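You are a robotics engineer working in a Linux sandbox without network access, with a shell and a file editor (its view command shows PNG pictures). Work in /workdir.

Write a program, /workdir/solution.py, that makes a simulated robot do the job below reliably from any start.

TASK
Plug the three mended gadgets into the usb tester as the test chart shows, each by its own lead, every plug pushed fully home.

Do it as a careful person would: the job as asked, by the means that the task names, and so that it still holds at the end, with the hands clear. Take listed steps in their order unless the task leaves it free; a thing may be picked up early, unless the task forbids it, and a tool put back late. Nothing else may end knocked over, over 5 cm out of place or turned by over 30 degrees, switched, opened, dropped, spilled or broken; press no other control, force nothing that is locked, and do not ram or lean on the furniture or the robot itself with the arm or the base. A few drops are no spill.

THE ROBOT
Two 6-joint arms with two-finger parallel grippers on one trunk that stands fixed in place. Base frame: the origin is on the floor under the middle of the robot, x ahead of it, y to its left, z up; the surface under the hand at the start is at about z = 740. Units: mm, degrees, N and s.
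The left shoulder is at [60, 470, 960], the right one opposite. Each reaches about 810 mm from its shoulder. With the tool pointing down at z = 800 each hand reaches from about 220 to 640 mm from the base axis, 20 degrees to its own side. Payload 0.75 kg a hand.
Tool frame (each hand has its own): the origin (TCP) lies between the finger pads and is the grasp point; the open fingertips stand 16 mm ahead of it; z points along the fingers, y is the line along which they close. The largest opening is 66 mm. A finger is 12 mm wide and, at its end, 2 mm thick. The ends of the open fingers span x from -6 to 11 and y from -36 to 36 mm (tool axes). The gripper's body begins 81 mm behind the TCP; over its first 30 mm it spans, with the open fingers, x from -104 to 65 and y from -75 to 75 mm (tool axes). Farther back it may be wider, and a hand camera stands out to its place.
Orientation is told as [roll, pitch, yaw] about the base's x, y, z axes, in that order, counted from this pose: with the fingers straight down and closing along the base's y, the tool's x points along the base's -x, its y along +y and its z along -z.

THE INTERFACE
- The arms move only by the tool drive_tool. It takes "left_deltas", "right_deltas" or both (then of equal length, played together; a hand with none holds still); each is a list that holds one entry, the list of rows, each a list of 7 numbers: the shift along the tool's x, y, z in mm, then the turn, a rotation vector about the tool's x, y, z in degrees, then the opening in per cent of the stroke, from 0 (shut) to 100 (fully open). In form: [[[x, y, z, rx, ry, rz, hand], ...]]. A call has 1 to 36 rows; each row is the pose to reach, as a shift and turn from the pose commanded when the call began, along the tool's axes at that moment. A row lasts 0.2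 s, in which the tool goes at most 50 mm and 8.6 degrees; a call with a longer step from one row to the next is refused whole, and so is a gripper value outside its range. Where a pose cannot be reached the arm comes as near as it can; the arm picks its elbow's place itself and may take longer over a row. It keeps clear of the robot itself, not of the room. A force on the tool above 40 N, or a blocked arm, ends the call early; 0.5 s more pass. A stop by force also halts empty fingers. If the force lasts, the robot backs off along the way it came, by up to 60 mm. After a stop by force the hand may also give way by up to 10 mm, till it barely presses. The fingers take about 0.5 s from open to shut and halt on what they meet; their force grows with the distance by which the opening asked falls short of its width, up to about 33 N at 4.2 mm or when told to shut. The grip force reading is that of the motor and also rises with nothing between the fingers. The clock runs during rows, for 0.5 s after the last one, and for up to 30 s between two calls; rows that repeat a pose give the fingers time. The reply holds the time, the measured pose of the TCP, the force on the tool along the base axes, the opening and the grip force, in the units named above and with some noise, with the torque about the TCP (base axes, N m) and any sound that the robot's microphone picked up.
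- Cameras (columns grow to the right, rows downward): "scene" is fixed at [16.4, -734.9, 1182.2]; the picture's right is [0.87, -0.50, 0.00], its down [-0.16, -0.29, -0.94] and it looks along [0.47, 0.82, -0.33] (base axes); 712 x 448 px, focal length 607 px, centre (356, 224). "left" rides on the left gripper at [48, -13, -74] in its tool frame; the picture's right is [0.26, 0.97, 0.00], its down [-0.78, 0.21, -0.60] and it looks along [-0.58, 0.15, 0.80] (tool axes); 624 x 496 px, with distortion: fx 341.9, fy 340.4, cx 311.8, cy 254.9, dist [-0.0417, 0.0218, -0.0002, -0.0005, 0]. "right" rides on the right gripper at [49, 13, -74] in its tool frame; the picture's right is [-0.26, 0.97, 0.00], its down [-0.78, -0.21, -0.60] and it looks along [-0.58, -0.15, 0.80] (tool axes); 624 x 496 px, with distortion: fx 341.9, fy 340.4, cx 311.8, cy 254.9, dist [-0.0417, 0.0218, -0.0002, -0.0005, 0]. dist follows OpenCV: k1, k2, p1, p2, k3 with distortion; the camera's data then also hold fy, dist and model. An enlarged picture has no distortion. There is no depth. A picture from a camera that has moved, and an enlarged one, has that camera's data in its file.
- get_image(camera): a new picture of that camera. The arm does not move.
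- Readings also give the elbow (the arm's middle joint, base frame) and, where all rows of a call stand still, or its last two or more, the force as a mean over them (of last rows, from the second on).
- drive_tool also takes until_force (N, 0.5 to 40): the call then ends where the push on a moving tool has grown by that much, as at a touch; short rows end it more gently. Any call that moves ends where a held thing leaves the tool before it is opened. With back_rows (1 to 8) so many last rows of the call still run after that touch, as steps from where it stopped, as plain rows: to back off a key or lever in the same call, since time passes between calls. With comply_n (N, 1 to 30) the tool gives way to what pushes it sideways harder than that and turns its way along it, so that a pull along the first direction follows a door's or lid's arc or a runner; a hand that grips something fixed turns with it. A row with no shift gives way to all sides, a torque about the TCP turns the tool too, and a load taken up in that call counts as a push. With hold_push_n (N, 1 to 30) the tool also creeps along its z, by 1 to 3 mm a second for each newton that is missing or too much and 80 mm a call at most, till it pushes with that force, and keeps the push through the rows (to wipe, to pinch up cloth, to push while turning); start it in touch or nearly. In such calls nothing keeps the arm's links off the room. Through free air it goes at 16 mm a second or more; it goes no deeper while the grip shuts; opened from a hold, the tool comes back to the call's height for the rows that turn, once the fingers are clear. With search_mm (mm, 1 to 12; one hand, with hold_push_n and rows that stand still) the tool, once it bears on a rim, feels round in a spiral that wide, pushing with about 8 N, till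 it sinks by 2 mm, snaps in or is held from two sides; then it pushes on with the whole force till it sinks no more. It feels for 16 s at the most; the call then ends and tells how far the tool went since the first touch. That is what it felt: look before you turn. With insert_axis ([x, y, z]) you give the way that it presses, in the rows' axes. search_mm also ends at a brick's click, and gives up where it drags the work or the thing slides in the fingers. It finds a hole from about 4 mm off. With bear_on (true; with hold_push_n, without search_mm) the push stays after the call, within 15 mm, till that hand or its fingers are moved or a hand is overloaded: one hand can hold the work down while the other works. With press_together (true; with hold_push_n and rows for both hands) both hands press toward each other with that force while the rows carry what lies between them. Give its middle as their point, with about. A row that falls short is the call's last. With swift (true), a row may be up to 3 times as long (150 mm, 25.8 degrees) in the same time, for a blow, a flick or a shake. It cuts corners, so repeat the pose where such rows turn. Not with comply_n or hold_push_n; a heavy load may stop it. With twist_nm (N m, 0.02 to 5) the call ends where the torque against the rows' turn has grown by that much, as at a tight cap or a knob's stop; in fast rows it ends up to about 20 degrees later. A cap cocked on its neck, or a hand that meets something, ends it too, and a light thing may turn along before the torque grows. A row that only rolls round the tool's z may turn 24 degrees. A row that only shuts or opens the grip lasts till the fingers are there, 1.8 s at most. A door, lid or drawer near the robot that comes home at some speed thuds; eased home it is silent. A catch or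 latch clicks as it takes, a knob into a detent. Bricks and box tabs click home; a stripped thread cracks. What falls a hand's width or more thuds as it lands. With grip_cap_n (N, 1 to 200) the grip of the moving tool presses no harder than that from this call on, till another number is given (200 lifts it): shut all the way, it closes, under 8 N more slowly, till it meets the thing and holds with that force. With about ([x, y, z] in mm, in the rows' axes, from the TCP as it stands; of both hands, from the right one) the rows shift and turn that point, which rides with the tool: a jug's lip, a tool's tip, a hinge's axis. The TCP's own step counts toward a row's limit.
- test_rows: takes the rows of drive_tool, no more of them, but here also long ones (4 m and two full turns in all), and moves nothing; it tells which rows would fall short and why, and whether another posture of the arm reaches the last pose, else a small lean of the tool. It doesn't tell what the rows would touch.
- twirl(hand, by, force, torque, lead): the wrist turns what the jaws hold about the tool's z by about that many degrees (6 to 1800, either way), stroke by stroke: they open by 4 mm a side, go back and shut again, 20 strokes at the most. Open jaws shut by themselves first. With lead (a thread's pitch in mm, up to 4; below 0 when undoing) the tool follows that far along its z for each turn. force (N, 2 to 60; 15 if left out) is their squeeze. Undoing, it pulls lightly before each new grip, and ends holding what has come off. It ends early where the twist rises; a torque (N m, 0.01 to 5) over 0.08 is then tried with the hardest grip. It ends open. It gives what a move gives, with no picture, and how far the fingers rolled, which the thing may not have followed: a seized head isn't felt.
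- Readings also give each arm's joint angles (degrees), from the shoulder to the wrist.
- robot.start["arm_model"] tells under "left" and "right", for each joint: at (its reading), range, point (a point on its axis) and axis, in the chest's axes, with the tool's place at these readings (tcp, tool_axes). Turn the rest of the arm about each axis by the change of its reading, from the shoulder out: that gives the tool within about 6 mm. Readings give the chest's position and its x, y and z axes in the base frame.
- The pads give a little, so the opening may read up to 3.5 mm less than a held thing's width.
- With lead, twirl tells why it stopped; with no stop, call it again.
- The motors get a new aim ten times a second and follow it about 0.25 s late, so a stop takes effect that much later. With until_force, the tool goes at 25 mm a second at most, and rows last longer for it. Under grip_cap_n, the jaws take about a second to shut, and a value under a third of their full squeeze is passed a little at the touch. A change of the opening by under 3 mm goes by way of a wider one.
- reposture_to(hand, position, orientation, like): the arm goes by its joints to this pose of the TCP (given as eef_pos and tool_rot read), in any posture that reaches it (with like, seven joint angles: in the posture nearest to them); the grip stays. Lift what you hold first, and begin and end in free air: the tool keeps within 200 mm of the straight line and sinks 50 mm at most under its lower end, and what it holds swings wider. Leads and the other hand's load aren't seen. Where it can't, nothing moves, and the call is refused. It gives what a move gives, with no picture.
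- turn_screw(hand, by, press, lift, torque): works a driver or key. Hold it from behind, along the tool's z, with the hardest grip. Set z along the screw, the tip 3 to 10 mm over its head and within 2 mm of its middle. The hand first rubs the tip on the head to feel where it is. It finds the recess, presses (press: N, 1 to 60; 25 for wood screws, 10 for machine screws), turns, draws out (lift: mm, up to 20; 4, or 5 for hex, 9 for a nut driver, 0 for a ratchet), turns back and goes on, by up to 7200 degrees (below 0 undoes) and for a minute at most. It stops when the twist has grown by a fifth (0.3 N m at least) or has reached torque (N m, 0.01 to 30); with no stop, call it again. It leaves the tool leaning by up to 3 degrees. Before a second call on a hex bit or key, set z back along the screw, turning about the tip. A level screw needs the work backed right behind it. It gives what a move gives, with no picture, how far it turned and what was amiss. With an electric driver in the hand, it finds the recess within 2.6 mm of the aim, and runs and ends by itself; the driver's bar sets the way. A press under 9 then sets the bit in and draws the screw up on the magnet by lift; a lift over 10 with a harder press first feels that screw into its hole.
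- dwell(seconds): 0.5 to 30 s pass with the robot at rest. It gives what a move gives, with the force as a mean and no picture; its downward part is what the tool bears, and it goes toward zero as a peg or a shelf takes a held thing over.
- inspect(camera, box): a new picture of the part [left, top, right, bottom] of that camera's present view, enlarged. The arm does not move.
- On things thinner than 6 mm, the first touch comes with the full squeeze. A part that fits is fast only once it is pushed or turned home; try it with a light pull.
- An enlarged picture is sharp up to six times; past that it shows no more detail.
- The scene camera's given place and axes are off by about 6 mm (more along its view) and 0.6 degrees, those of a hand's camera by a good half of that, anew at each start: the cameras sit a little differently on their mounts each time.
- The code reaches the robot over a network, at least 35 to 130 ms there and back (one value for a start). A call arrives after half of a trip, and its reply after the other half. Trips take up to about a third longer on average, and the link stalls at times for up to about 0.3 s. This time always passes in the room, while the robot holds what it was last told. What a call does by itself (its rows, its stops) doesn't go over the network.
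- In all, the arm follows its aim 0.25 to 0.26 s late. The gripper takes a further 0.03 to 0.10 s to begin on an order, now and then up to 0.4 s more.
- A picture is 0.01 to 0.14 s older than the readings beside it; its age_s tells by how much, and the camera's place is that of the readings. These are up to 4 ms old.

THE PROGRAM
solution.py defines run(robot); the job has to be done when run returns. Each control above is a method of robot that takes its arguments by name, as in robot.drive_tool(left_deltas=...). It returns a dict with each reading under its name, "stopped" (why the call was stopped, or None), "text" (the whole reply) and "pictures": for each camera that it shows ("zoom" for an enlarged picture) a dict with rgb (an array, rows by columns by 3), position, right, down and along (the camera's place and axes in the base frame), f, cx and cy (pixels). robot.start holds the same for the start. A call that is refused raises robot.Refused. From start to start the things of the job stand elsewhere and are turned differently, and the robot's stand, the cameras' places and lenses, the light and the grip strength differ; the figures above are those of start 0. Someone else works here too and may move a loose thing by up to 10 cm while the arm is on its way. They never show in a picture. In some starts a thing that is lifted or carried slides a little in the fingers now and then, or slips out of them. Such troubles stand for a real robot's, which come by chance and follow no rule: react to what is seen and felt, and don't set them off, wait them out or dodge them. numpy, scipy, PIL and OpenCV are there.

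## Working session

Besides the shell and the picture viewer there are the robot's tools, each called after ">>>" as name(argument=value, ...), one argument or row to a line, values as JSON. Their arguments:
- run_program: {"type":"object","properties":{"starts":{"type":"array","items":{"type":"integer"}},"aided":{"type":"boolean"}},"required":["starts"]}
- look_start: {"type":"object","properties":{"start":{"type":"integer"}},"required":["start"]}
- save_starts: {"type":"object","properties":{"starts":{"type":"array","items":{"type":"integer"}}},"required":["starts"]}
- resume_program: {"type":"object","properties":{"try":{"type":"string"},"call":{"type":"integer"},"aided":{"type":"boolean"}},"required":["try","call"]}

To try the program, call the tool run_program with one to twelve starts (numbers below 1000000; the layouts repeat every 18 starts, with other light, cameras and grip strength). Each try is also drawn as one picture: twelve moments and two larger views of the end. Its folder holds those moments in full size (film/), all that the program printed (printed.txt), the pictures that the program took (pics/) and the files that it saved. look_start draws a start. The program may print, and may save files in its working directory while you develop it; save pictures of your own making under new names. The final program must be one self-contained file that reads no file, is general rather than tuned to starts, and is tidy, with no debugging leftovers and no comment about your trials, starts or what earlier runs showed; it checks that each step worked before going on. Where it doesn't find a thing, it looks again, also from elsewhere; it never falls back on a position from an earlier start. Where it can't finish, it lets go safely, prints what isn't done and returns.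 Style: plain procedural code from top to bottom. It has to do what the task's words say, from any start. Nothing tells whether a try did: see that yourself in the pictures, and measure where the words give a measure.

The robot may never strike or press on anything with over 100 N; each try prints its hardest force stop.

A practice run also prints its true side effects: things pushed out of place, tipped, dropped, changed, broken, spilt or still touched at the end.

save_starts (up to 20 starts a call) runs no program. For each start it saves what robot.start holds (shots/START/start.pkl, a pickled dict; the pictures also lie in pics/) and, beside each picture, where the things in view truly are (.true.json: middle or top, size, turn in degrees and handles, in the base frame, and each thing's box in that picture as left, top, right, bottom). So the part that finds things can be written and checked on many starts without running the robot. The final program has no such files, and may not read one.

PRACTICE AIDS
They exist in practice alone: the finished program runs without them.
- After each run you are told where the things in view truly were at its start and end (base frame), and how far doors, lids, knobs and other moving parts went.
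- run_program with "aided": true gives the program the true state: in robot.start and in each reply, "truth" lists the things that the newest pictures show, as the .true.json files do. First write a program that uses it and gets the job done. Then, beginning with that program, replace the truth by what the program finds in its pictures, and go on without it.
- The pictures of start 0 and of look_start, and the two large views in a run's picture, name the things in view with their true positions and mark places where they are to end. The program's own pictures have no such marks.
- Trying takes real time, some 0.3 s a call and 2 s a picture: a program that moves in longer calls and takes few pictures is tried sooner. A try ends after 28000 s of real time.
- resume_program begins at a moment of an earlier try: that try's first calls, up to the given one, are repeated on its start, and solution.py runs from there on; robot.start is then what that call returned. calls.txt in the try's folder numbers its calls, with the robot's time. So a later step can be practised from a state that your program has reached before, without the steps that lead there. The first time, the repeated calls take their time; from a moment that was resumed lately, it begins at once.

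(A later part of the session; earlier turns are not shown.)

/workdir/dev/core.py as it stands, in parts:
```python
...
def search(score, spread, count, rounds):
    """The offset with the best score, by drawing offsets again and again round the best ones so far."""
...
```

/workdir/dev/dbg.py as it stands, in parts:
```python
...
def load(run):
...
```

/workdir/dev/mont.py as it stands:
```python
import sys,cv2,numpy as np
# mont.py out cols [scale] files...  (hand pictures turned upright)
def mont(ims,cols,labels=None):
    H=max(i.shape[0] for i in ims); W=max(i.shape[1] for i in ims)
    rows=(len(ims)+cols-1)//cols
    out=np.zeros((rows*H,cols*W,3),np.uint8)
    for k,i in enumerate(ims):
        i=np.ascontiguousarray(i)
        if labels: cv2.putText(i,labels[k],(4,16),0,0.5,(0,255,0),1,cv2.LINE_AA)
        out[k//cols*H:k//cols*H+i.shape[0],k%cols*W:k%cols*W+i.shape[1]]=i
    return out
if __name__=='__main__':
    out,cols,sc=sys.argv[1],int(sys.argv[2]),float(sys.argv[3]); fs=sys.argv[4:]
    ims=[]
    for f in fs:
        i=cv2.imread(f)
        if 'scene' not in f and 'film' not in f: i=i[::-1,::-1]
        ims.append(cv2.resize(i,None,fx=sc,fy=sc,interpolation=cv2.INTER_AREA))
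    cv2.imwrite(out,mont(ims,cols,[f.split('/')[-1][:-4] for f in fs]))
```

View /workdir/v/m129.png

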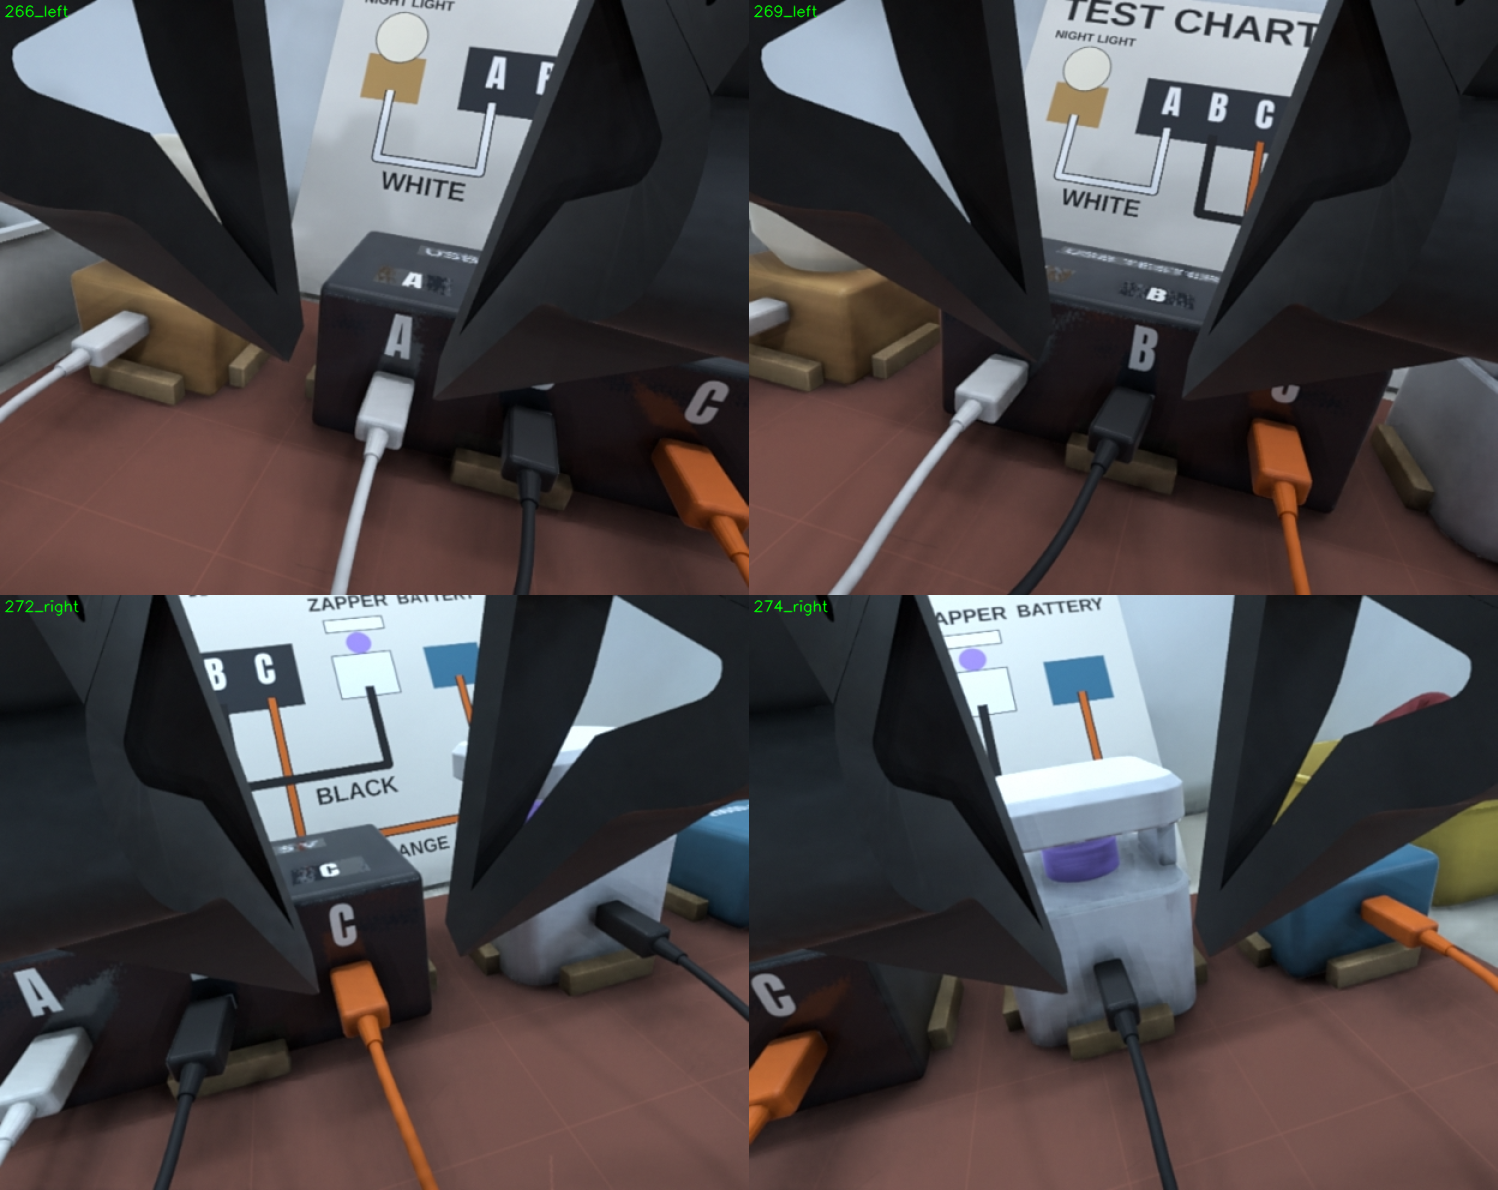

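```bash
cd /workdir && P=runs/019_start129/pics; python3 dev/mont.py v/m129b.png 4 0.62 $P/066_zoom.png $P/072_left.png $P/080_zoom.png $P/088_left.png $P/107_right.png $P/144_left.png $P/146_left.png $P/157_right.png $P/173_right.png $P/191_left.png $P/224_right.png $P/235_left.png; cat > dev/y6.py <<'E'
import pickle,glob,numpy as np,sys,collections
DEV={'usb':('usb tester',40),'round':('pocket bug zapper',40)}
at=collections.defaultdict(list)
for f in sorted(glob.glob('/workdir/runs/01[1-7]*/log.pkl')):
    try: L=pickle.load(open(f,'rb'))
    except Exception as e: continue
    if not L['start'].get('truth'): continue
    log=L['log']
    for i,(n,kw,q,s) in enumerate(log):
        if 'snap' not in str(q.get('heard')): continue
        hand=list(kw)[0].split('_')[0]; tcp=np.array(q[hand+'_eef_pos'])
        T={t['name']:t for t in q['truth']}
        pl=[t for t in T.values() if t['name'].endswith('plug') and t['centre'][2]>780]
        if not pl: continue
        name=min(pl,key=lambda t:np.linalg.norm(np.array(t['centre'])-tcp))['name']; kind=name.split()[1]
        dev,half=DEV.get(kind) or (('wooden night light',35) if 'white' in name else ('blue battery pack',40))
        row=[]
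        for j in range(i-1,min(i+9,len(log))):
            T={t['name']:t for t in log[j][2].get('truth') or []}
            if name in T and dev in T:
                a=np.radians(T[dev]['yaw']+90); d=(np.array(T[dev]['centre'])-T[name]['centre'])[:2]@[np.cos(a),np.sin(a)]-half-14
                row.append((d,T[name]['yaw']-T[dev]['yaw'],log[j][2].get(hand+'_finger_gap',99)))
            else: row.append((np.nan,np.nan,99))
        row=np.array(row); k=np.argmax(row[:,2]>20)
        at[dev].append(np.r_[row[0,0],row[1,0],row[k-1,0],row[k,0],row[1,1],row[k-1,1],row[k,1]])
np.set_printoptions(precision=2,suppress=True,linewidth=160)
print('short by: before snap, at snap, before release, after release; yaw at snap, before, after release')
for d,r in at.items():
    r=np.array(r); print(d,len(r)); print(' mean',np.nanmean(r,0)); print(' sd  ',np.nanstd(r,0)); print(' max ',np.nanmax(abs(r),0)); print(' min ',np.nanmin(r,0))
E
python3 dev/y6.py
```

```text
short by: before snap, at snap, before release, after release; yaw at snap, before, after release
pocket bug zapper 30
 mean [ 3.91  0.61  0.45  0.41  0.03  0.   -0.03]
 sd   [0.95 0.71 0.56 0.49 0.41 0.37 0.31]
 max  [5.03 2.04 2.01 1.04 1.   1.   1.  ]
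 min  [ 2.  0.  0.  0. -1. -1. -1.]
usb tester 95
 mean [ 3.88  0.96  0.77  0.97 -0.16 -0.05 -0.02]
 sd   [0.96 0.64 0.57 1.01 0.84 0.81 0.58]
 max  [5.81 3.   3.   5.1  2.   2.   2.  ]
 min  [ 2.   -0.18 -0.18 -0.15 -2.   -1.   -1.  ]
blue battery pack 30
 mean [ 4.72  2.28  2.22  2.22  0.13  0.07 -0.17]
 sd   [0.73 0.44 0.47 0.47 0.5  0.36 0.58]
 max  [6.   3.04 3.04 3.04 1.   1.   3.  ]
 min  [ 3.01  1.99  1.03  1.03 -1.   -1.   -3.  ]
wooden night light 30
 mean [ 4.78  2.18  1.98  1.94 -0.33 -0.3  -0.17]
 sd   [0.72 0.53 0.48 0.51 0.47 0.82 0.78]
 max  [6.01 3.04 3.01 3.   1.   4.   4.  ]
 min  [ 3.    1.    0.99  0.99 -1.   -4.   -4.  ]
```

View /workdir/v/m129b.png

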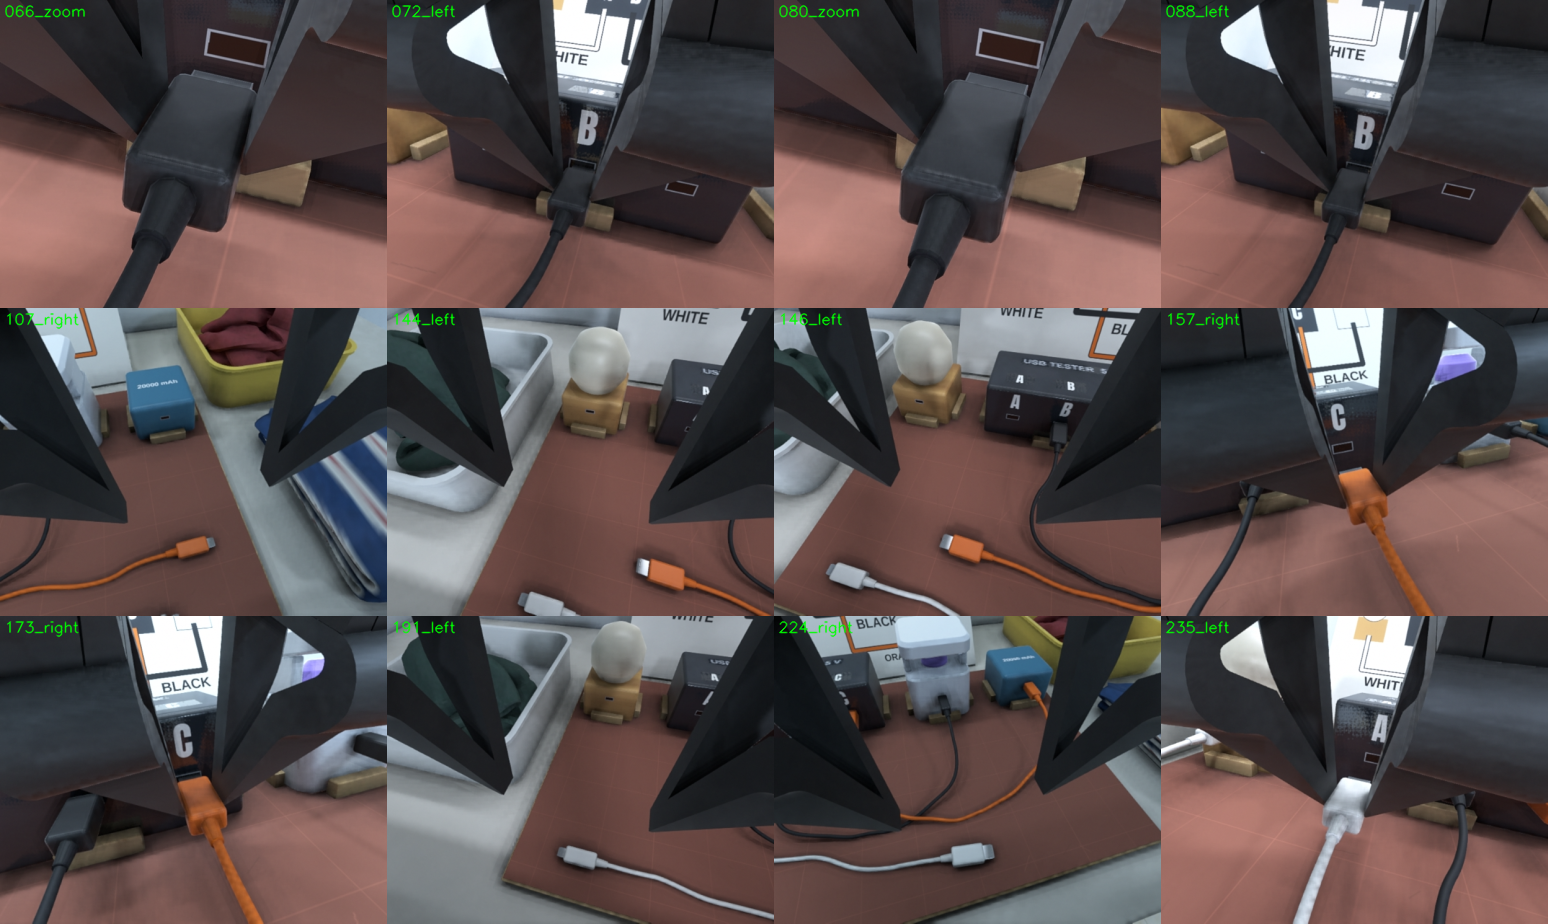

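```bash
cd /workdir && cat > dev/y7.py <<'E'
import pickle,glob,numpy as np,re,collections
SOCK={'port A':('white usb plug','usb tester',40,0),'port B':('black usb plug','usb tester',40,0),'port C':('orange usb plug','usb tester',40,0),'zapper':('black round plug','pocket bug zapper',40,0),'battery':('orange small plug','blue battery pack',40,0),'night light':('white small plug','wooden night light',35,0)}
rows=collections.defaultdict(list)
def rel(T,s):
    name,dev,half,_=SOCK[s]
    if name not in T or dev not in T: return np.nan,np.nan
    a=np.radians(T[dev]['yaw']+90); return (np.array(T[dev]['centre'])-T[name]['centre'])[:2]@[np.cos(a),np.sin(a)]-half-14, T[name]['yaw']-T[dev]['yaw']
for f in sorted(glob.glob('/workdir/runs/01[2-7]*/log.pkl')):
    try: L=pickle.load(open(f,'rb'))
    except Exception as e: continue
    if not L['start'].get('truth'): continue
    log=L['log']; txt=open(f.replace('pkl','txt')).read().split('\n'); last=[]; fin={}
    for l in txt:
        if ' push ' in l: last=[l]
        if ' more ' in l: last.append(l)
        m=re.match(r'\[(\d+)\] DONE \w+ (port \w|night light|\w+)',l)
        if m and last:
            F=[(float(re.search(r'\] +([-\d.]+) ',x.split('[',2)[2])[1]),float(x.split()[-1])) for x in last]
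            fin[m[2]]=(F[0][0],F[-1][0],F[-1][1],len(F)-1)
        m=re.match(r'\[(\d+)\] +in socket (port \w|night light|\w+) ([\d.]+) \[(.*)\]',l)
        if m and m[2] in fin:
            T={}
            for q in log[:int(m[1])]:
                T.update({t['name']:t for t in q[2].get('truth') or []})
            v=np.array(m[4].split(),float); rows[m[2]].append((f.split('/')[3],*rel(T,m[2]),float(m[3]),v[0],v[1],v[5],*fin[m[2]]))
for s,r in rows.items():
    a=np.array([x[1:] for x in r],float); print('==',s,len(r),'true short',np.nanmean(a[:,0]).round(2),'seen yaw - true: mean %.2f sd %.2f max %.1f'%(np.nanmean(a[:,5]-a[:,1]),np.nanstd(a[:,5]-a[:,1]),np.nanmax(abs(a[:,5]-a[:,1]))),' net force at end: mean %.1f min %.1f'%(a[:,7].mean(),a[:,7].min()))
    for x in r:
        if abs(x[2])>=2 or abs(x[6])>2 or x[1]>np.nanmean(a[:,0])+1 or x[8]-x[7]<4: print('  ',x[0],'short %.1f yaw %.0f | score %.2f x %.1f y %.1f yaw %.1f | net at snap %.1f at end %.1f total %.0f extra steps %d'%x[1:])
E
python3 dev/y7.py
```

```text
== night light 27 true short 2.04 seen yaw - true: mean 0.30 sd 0.61 max 1.8  net force at end: mean 9.4 min 5.8
   012_start16 short 3.0 yaw -5 | score 0.89 x 0.2 y 0.5 yaw -4.8 | net at snap 10.4 at end 10.4 total 23 extra steps 0
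   012_start17 short 2.0 yaw 0 | score 0.91 x -0.4 y -0.9 yaw 0.1 | net at snap 8.3 at end 8.3 total 18 extra steps 0
   012_start18 short 2.0 yaw -1 | score 0.91 x -0.6 y -0.6 yaw -0.5 | net at snap 5.8 at end 5.8 total 18 extra steps 0
   012_start20 short 2.0 yaw -2 | score 0.90 x -1.2 y -0.3 yaw -0.9 | net at snap 9.1 at end 9.1 total 21 extra steps 0
   012_start21 short 3.0 yaw -3 | score 0.87 x -1.0 y -0.2 yaw -2.7 | net at snap 7.3 at end 7.3 total 19 extra steps 0
   013_start37 short 1.0 yaw 0 | score 0.90 x -0.5 y -0.8 yaw 0.1 | net at snap 7.4 at end 7.4 total 19 extra steps 0
   013_start37 short 2.0 yaw 0 | score 0.90 x -0.7 y -0.7 yaw -0.2 | net at snap 7.4 at end 7.4 total 19 extra steps 0
   013_start38 short 3.0 yaw -3 | score 0.92 x -1.9 y -0.1 yaw -2.4 | net at snap 6.0 at end 6.0 total 19 extra steps 0
   013_start38 short 3.0 yaw -4 | score 0.90 x -2.1 y 0.5 yaw -4.5 | net at snap 6.0 at end 6.0 total 19 extra steps 0
   013_start39 short 2.0 yaw 0 | score 0.89 x -0.4 y -0.9 yaw -0.1 | net at snap 6.6 at end 6.6 total 20 extra steps 0
   013_start39 short 2.0 yaw 0 | score 0.90 x -0.6 y -0.7 yaw -0.0 | net at snap 6.6 at end 6.6 total 20 extra steps 0
   013_start40 short 2.0 yaw -1 | score 0.88 x -0.6 y -1.4 yaw 0.8 | net at snap 9.4 at end 9.4 total 23 extra steps 0
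   013_start40 short 2.0 yaw -1 | score 0.89 x -0.5 y -1.2 yaw 0.8 | net at snap 9.4 at end 9.4 total 23 extra steps 0
   013_start41 short 2.0 yaw 0 | score 0.90 x -0.5 y -1.2 yaw 0.2 | net at snap 7.2 at end 7.2 total 20 extra steps 0
   013_start41 short 2.0 yaw 0 | score 0.90 x -0.6 y -1.0 yaw 0.0 | net at snap 7.2 at end 7.2 total 20 extra steps 0
   013_start42 short 3.0 yaw -3 | score 0.89 x -2.2 y -0.2 yaw -2.3 | net at snap 8.5 at end 8.5 total 20 extra steps 0
   013_start42 short 2.0 yaw -4 | score 0.87 x 0.1 y 0.4 yaw -4.8 | net at snap 8.5 at end 8.5 total 20 extra steps 0
   017_start23 short 2.1 yaw -4 | score 0.90 x -1.9 y 1.8 yaw -4.4 | net at snap 6.2 at end 6.2 total 19 extra steps 0
== port A 26 true short 0.76 seen yaw - true: mean -0.28 sd 0.56 max 1.3  net force at end: mean 11.3 min 7.7
   012_start16 short 1.9 yaw 1 | score 0.82 x -2.1 y 0.5 yaw -0.1 | net at snap 13.5 at end 13.5 total 28 extra steps 0
   012_start17 short 1.1 yaw 0 | score 0.88 x -0.3 y -0.9 yaw -0.0 | net at snap 10.3 at end 10.3 total 23 extra steps 0
   012_start18 short 2.1 yaw 0 | score 0.89 x -2.0 y -1.5 yaw 0.1 | net at snap 8.2 at end 8.2 total 23 extra steps 0
   012_start20 short 1.1 yaw 0 | score 0.89 x -1.2 y -1.7 yaw 0.5 | net at snap 10.2 at end 10.2 total 23 extra steps 0
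   012_start21 short -0.1 yaw 0 | score 0.87 x -0.2 y -0.1 yaw -0.3 | net at snap 10.6 at end 10.6 total 25 extra steps 0
   013_start37 short 0.0 yaw 0 | score 0.87 x -0.8 y -1.7 yaw -0.1 | net at snap 7.7 at end 7.7 total 21 extra steps 0
   013_start37 short 1.0 yaw 0 | score 0.85 x -0.9 y -1.6 yaw 0.5 | net at snap 7.7 at end 7.7 total 21 extra steps 0
   013_start38 short 0.1 yaw 0 | score 0.87 x -0.0 y -0.3 yaw -0.1 | net at snap 10.3 at end 10.3 total 23 extra steps 0
   013_start38 short 0.1 yaw -1 | score 0.87 x -0.4 y -0.3 yaw -0.2 | net at snap 10.3 at end 10.3 total 23 extra steps 0
   013_start39 short 0.9 yaw 0 | score 0.80 x -1.3 y -1.7 yaw -0.4 | net at snap 9.9 at end 9.9 total 25 extra steps 0
   013_start39 short 0.9 yaw 0 | score 0.82 x -1.0 y -1.0 yaw -0.2 | net at snap 9.9 at end 9.9 total 25 extra steps 0
   013_start40 short 0.9 yaw 2 | score 0.83 x -0.1 y 0.4 yaw 1.0 | net at snap 8.3 at end 8.3 total 23 extra steps 0
   013_start40 short 0.9 yaw 1 | score 0.82 x -0.2 y 0.7 yaw -0.2 | net at snap 8.3 at end 8.3 total 23 extra steps 0
   013_start41 short 1.8 yaw 2 | score 0.87 x -1.3 y -1.1 yaw 0.7 | net at snap 9.2 at end 9.2 total 26 extra steps 0
   013_start41 short 0.8 yaw 0 | score 0.86 x -0.9 y -0.5 yaw -0.2 | net at snap 9.2 at end 9.2 total 26 extra steps 0
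   013_start42 short 0.3 yaw 0 | score 0.87 x -0.3 y -1.4 yaw 0.1 | net at snap 10.4 at end 10.4 total 25 extra steps 0
   017_start23 short -0.1 yaw 0 | score 0.83 x -0.6 y -0.2 yaw -0.1 | net at snap 11.4 at end 14.8 total 31 extra steps 1
   017_start27 short 1.8 yaw 1 | score 0.87 x 0.7 y 0.5 yaw -0.0 | net at snap 8.7 at end 14.2 total 30 extra steps 3
== port B 29 true short 4.25 seen yaw - true: mean -1.18 sd 3.41 max 16.2  net force at end: mean 12.1 min 6.9
   012_start16 short 1.0 yaw 0 | score 0.58 x -1.6 y 1.2 yaw -1.5 | net at snap 9.2 at end 9.2 total 21 extra steps 0
   012_start17 short 1.0 yaw -1 | score 0.64 x 2.1 y -0.1 yaw -1.1 | net at snap 10.2 at end 10.2 total 26 extra steps 0
   012_start18 short 1.0 yaw 0 | score 0.65 x -0.4 y -1.0 yaw 0.2 | net at snap 6.9 at end 6.9 total 23 extra steps 0
   012_start20 short 1.0 yaw -2 | score 0.62 x -0.6 y -0.5 yaw -1.1 | net at snap 10.8 at end 10.8 total 27 extra steps 0
   012_start21 short 0.0 yaw 0 | score 0.63 x -0.9 y 0.9 yaw -0.5 | net at snap 12.3 at end 12.3 total 35 extra steps 0
   013_start37 short 35.0 yaw 1 | score 0.26 x -7.3 y -0.5 yaw -1.0 | net at snap 9.7 at end 9.7 total 23 extra steps 0
   013_start37 short 35.0 yaw 1 | score 0.28 x -7.3 y 0.0 yaw 2.2 | net at snap 9.7 at end 9.7 total 23 extra steps 0
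   013_start37 short 1.0 yaw -1 | score 0.62 x 2.9 y -1.1 yaw -0.8 | net at snap 9.4 at end 9.4 total 23 extra steps 0
   013_start38 short 18.8 yaw 0 | score 0.28 x -7.8 y 4.5 yaw -16.2 | net at snap 10.3 at end 10.3 total 26 extra steps 0
   013_start38 short 18.8 yaw 0 | score 0.29 x -9.5 y 5.5 yaw -9.8 | net at snap 10.3 at end 10.3 total 26 extra steps 0
   013_start38 short 0.0 yaw -1 | score 0.61 x 0.4 y -0.1 yaw -0.1 | net at snap 11.8 at end 11.8 total 28 extra steps 0
   013_start39 short 1.0 yaw 0 | score 0.62 x -0.7 y -0.4 yaw -1.6 | net at snap 11.8 at end 11.8 total 28 extra steps 0
   013_start39 short 0.0 yaw 0 | score 0.60 x 2.4 y -0.2 yaw -1.2 | net at snap 11.8 at end 11.8 total 28 extra steps 0
   013_start40 short 0.1 yaw -1 | score 0.55 x -0.5 y 1.6 yaw -2.0 | net at snap 9.6 at end 9.6 total 23 extra steps 0
   013_start40 short 0.1 yaw -1 | score 0.63 x 1.6 y 1.2 yaw -1.7 | net at snap 9.6 at end 9.6 total 23 extra steps 0
   013_start41 short 2.1 yaw 1 | score 0.66 x 1.0 y 0.1 yaw 0.4 | net at snap 10.1 at end 10.1 total 24 extra steps 0
   013_start41 short 1.0 yaw 0 | score 0.61 x 1.9 y 0.3 yaw 0.2 | net at snap 10.1 at end 10.1 total 24 extra steps 0
   013_start42 short 0.0 yaw 0 | score 0.64 x 1.2 y -0.5 yaw 0.0 | net at snap 13.6 at end 13.6 total 31 extra steps 0
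   013_start42 short 1.0 yaw 0 | score 0.67 x -3.1 y -1.0 yaw 0.3 | net at snap 13.6 at end 13.6 total 31 extra steps 0
   017_start23 short 0.0 yaw 0 | score 0.70 x 3.0 y 0.6 yaw 0.5 | net at snap 11.6 at end 15.4 total 33 extra steps 1
   017_start24 short 1.0 yaw 0 | score 0.61 x -1.9 y -0.9 yaw 0.2 | net at snap 10.6 at end 13.0 total 31 extra steps 2
   017_start26 short 1.0 yaw -1 | score 0.61 x -1.3 y -0.5 yaw -0.7 | net at snap 16.1 at end 17.6 total 33 extra steps 1
== port C 31 true short 1.91 seen yaw - true: mean -0.63 sd 2.05 max 11.4  net force at end: mean 10.9 min 7.1
   012_start16 short 0.1 yaw 1 | score 0.87 x -1.4 y 0.9 yaw 0.3 | net at snap 10.8 at end 10.8 total 23 extra steps 0
   012_start17 short 0.9 yaw 0 | score 0.87 x -0.3 y 0.1 yaw 0.1 | net at snap 11.8 at end 11.8 total 28 extra steps 0
   012_start18 short 0.9 yaw 1 | score 0.81 x 1.1 y -0.6 yaw 0.6 | net at snap 9.1 at end 9.1 total 26 extra steps 0
   012_start19 short 1.0 yaw 0 | score 0.86 x -0.9 y -1.0 yaw -0.1 | net at snap 9.2 at end 9.2 total 25 extra steps 0
   012_start19 short 1.0 yaw 0 | score 0.84 x -0.8 y -1.0 yaw -0.0 | net at snap 9.2 at end 9.2 total 25 extra steps 0
   012_start19 short 1.0 yaw 0 | score 0.88 x -0.8 y -1.0 yaw -0.2 | net at snap 9.2 at end 9.2 total 25 extra steps 0
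   012_start20 short 0.9 yaw 0 | score 0.83 x -0.4 y -0.5 yaw 0.5 | net at snap 11.1 at end 11.1 total 26 extra steps 0
   012_start21 short 1.1 yaw 1 | score 0.88 x -1.3 y 0.9 yaw 0.5 | net at snap 9.5 at end 9.5 total 25 extra steps 0
   013_start37 short 1.0 yaw 0 | score 0.86 x -0.1 y -0.7 yaw 0.1 | net at snap 9.2 at end 9.2 total 26 extra steps 0
   013_start37 short 1.0 yaw 0 | score 0.88 x -0.5 y -0.8 yaw 0.1 | net at snap 9.2 at end 9.2 total 26 extra steps 0
   013_start38 short 0.9 yaw 0 | score 0.84 x -0.3 y 0.9 yaw -0.1 | net at snap 8.9 at end 8.9 total 24 extra steps 0
   013_start38 short 0.9 yaw 0 | score 0.83 x -0.3 y 0.8 yaw 0.1 | net at snap 8.9 at end 8.9 total 24 extra steps 0
   013_start39 short 10.1 yaw 4 | score 0.23 x -4.9 y 0.1 yaw 2.2 | net at snap 8.9 at end 8.9 total 24 extra steps 0
   013_start39 short 10.1 yaw 4 | score 0.20 x -5.2 y 0.1 yaw 2.9 | net at snap 8.9 at end 8.9 total 24 extra steps 0
   013_start39 short 0.1 yaw 1 | score 0.88 x 0.8 y 0.3 yaw 0.7 | net at snap 10.0 at end 10.0 total 26 extra steps 0
   013_start40 short 10.2 yaw 3 | score 0.20 x -8.2 y 3.7 yaw -8.4 | net at snap 7.9 at end 7.9 total 19 extra steps 0
   013_start40 short 10.2 yaw 3 | score 0.18 x -8.4 y 0.3 yaw 1.2 | net at snap 7.9 at end 7.9 total 19 extra steps 0
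   013_start40 short 1.2 yaw 2 | score 0.86 x -1.2 y 1.0 yaw 1.3 | net at snap 7.1 at end 7.1 total 19 extra steps 0
   013_start41 short 1.2 yaw 0 | score 0.85 x 0.5 y 0.8 yaw 0.8 | net at snap 8.9 at end 8.9 total 23 extra steps 0
   013_start42 short 0.9 yaw 1 | score 0.88 x -0.6 y -0.1 yaw 1.1 | net at snap 10.4 at end 10.4 total 26 extra steps 0
   013_start42 short 0.9 yaw 0 | score 0.88 x -0.1 y -0.3 yaw 0.6 | net at snap 10.4 at end 10.4 total 26 extra steps 0
   017_start25 short 1.1 yaw 0 | score 0.89 x -0.4 y 0.2 yaw 0.4 | net at snap 11.4 at end 14.8 total 33 extra steps 2
== zapper 30 true short 0.64 seen yaw - true: mean -0.41 sd 0.44 max 1.2  net force at end: mean 9.2 min 5.4
   012_start16 short 0.0 yaw 0 | score 0.44 x 2.2 y -0.8 yaw -0.7 | net at snap 6.7 at end 6.7 total 16 extra steps 0
   012_start17 short 1.0 yaw 1 | score 0.59 x 0.1 y 0.5 yaw -0.2 | net at snap 7.2 at end 7.2 total 18 extra steps 0
   012_start18 short 1.0 yaw 0 | score 0.49 x -0.8 y 0.0 yaw -0.0 | net at snap 7.3 at end 7.3 total 18 extra steps 0
   012_start19 short 2.0 yaw 1 | score 0.51 x 1.8 y 0.3 yaw 0.3 | net at snap 8.1 at end 8.1 total 18 extra steps 0
   012_start19 short 2.0 yaw 1 | score 0.51 x -1.1 y 0.5 yaw -0.1 | net at snap 8.1 at end 8.1 total 18 extra steps 0
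   012_start19 short 2.0 yaw 1 | score 0.50 x 1.7 y 0.3 yaw -0.0 | net at snap 8.1 at end 8.1 total 18 extra steps 0
   012_start20 short 1.0 yaw 0 | score 0.44 x 2.1 y 0.1 yaw -0.2 | net at snap 7.8 at end 7.8 total 18 extra steps 0
   012_start21 short 2.0 yaw 0 | score 0.49 x -2.0 y 0.4 yaw 0.2 | net at snap 7.0 at end 7.0 total 18 extra steps 0
   013_start37 short 0.0 yaw 1 | score 0.47 x 2.6 y 0.0 yaw -0.0 | net at snap 7.3 at end 7.3 total 19 extra steps 0
   013_start37 short 0.0 yaw 1 | score 0.48 x -0.3 y 0.3 yaw -0.2 | net at snap 7.3 at end 7.3 total 19 extra steps 0
   013_start38 short 0.0 yaw 1 | score 0.47 x 0.3 y 0.4 yaw 0.8 | net at snap 8.6 at end 8.6 total 19 extra steps 0
   013_start38 short 0.0 yaw 0 | score 0.50 x 2.5 y 0.1 yaw -0.5 | net at snap 8.6 at end 8.6 total 19 extra steps 0
   013_start39 short 2.0 yaw 0 | score 0.44 x 1.8 y -0.1 yaw -0.1 | net at snap 6.5 at end 6.5 total 17 extra steps 0
   013_start39 short 1.0 yaw 0 | score 0.43 x 1.8 y -0.2 yaw -0.2 | net at snap 6.5 at end 6.5 total 17 extra steps 0
   013_start40 short 0.0 yaw 0 | score 0.48 x -0.4 y -0.1 yaw -0.3 | net at snap 5.4 at end 5.4 total 15 extra steps 0
   013_start40 short 0.0 yaw 0 | score 0.48 x 0.9 y -0.3 yaw 0.4 | net at snap 5.4 at end 5.4 total 15 extra steps 0
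   013_start41 short 0.0 yaw 0 | score 0.43 x 2.1 y -0.1 yaw -0.7 | net at snap 7.9 at end 7.9 total 17 extra steps 0
   013_start41 short 1.0 yaw 0 | score 0.44 x 2.2 y -0.1 yaw -0.9 | net at snap 7.9 at end 7.9 total 17 extra steps 0
   013_start42 short 0.0 yaw 0 | score 0.44 x 2.3 y 0.2 yaw -0.2 | net at snap 7.7 at end 7.7 total 19 extra steps 0
   013_start42 short 0.0 yaw 0 | score 0.44 x 2.3 y 0.2 yaw -0.3 | net at snap 7.7 at end 7.7 total 19 extra steps 0
== battery 30 true short 2.11 seen yaw - true: mean 0.00 sd 0.39 max 1.1  net force at end: mean 7.4 min 1.4
   012_start16 short 2.0 yaw -4 | score 0.85 x -1.0 y 1.3 yaw -3.4 | net at snap 4.2 at end 4.2 total 16 extra steps 0
   012_start17 short 2.0 yaw -1 | score 0.83 x 0.7 y 0.4 yaw 0.1 | net at snap 1.4 at end 1.4 total 16 extra steps 0
   012_start18 short 2.0 yaw 0 | score 0.84 x 1.5 y 0.3 yaw 0.5 | net at snap 7.8 at end 7.8 total 18 extra steps 0
   012_start19 short 2.0 yaw 0 | score 0.86 x 0.4 y 0.7 yaw -0.2 | net at snap 6.7 at end 6.7 total 17 extra steps 0
   012_start19 short 2.0 yaw 0 | score 0.86 x 0.3 y 0.7 yaw -0.3 | net at snap 6.7 at end 6.7 total 17 extra steps 0
   012_start19 short 2.0 yaw 0 | score 0.86 x 0.5 y 0.7 yaw -0.3 | net at snap 6.7 at end 6.7 total 17 extra steps 0
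   012_start20 short 2.0 yaw 0 | score 0.84 x 0.5 y 0.4 yaw -0.1 | net at snap 6.7 at end 6.7 total 16 extra steps 0
   012_start21 short 2.0 yaw 0 | score 0.85 x -1.2 y 0.6 yaw -0.6 | net at snap 7.0 at end 7.0 total 17 extra steps 0
   013_start37 short 2.0 yaw 0 | score 0.88 x 0.5 y 0.7 yaw 0.2 | net at snap 6.7 at end 6.7 total 21 extra steps 0
   013_start37 short 2.0 yaw 0 | score 0.87 x 0.3 y 0.7 yaw 0.0 | net at snap 6.7 at end 6.7 total 21 extra steps 0
   013_start38 short 3.0 yaw 0 | score 0.87 x -1.2 y 0.4 yaw -0.2 | net at snap 5.6 at end 5.6 total 18 extra steps 0
   013_start38 short 3.0 yaw 0 | score 0.87 x -1.0 y 0.4 yaw 0.0 | net at snap 5.6 at end 5.6 total 18 extra steps 0
   013_start39 short 3.0 yaw -1 | score 0.85 x 0.9 y 0.0 yaw -0.3 | net at snap 4.0 at end 4.0 total 17 extra steps 0
   013_start39 short 2.0 yaw 0 | score 0.88 x -0.6 y 0.1 yaw -0.7 | net at snap 4.0 at end 4.0 total 17 extra steps 0
   013_start40 short 3.0 yaw -1 | score 0.86 x -1.3 y 0.0 yaw -0.9 | net at snap 4.2 at end 4.2 total 17 extra steps 0
   013_start40 short 3.0 yaw -1 | score 0.87 x -1.4 y 0.1 yaw -0.9 | net at snap 4.2 at end 4.2 total 17 extra steps 0
   013_start41 short 2.0 yaw 0 | score 0.84 x -0.2 y 0.6 yaw -0.1 | net at snap 8.6 at end 8.6 total 20 extra steps 0
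   013_start41 short 2.0 yaw -1 | score 0.84 x -0.1 y 0.6 yaw -0.4 | net at snap 8.6 at end 8.6 total 20 extra steps 0
   013_start42 short 2.0 yaw 0 | score 0.88 x -0.0 y 0.3 yaw -0.5 | net at snap 3.8 at end 3.8 total 21 extra steps 0
   013_start42 short 2.0 yaw 0 | score 0.87 x 0.2 y 0.3 yaw -0.5 | net at snap 3.8 at end 3.8 total 21 extra steps 0
```

```bash
cd /workdir && ls && ls runs | tail -8 && cmp solution.py dev/clean_2.py && echo same && wc -l solution.py src/*.py
```

```text
__pycache__
build.sh
dev
pics
runs
shots
solution.py
src
src_v1
src_v2
src_v3
start0
v
018_start122
018_start123
019_start124
019_start125
019_start126
019_start127
019_start128
019_start129
same
  1257 solution.py
    79 src/a_head.py
   314 src/b_vision.py
   169 src/c_arms.py
   247 src/d_look.py
    94 src/e_plan.py
   380 src/f_job.py
  2540 total
```

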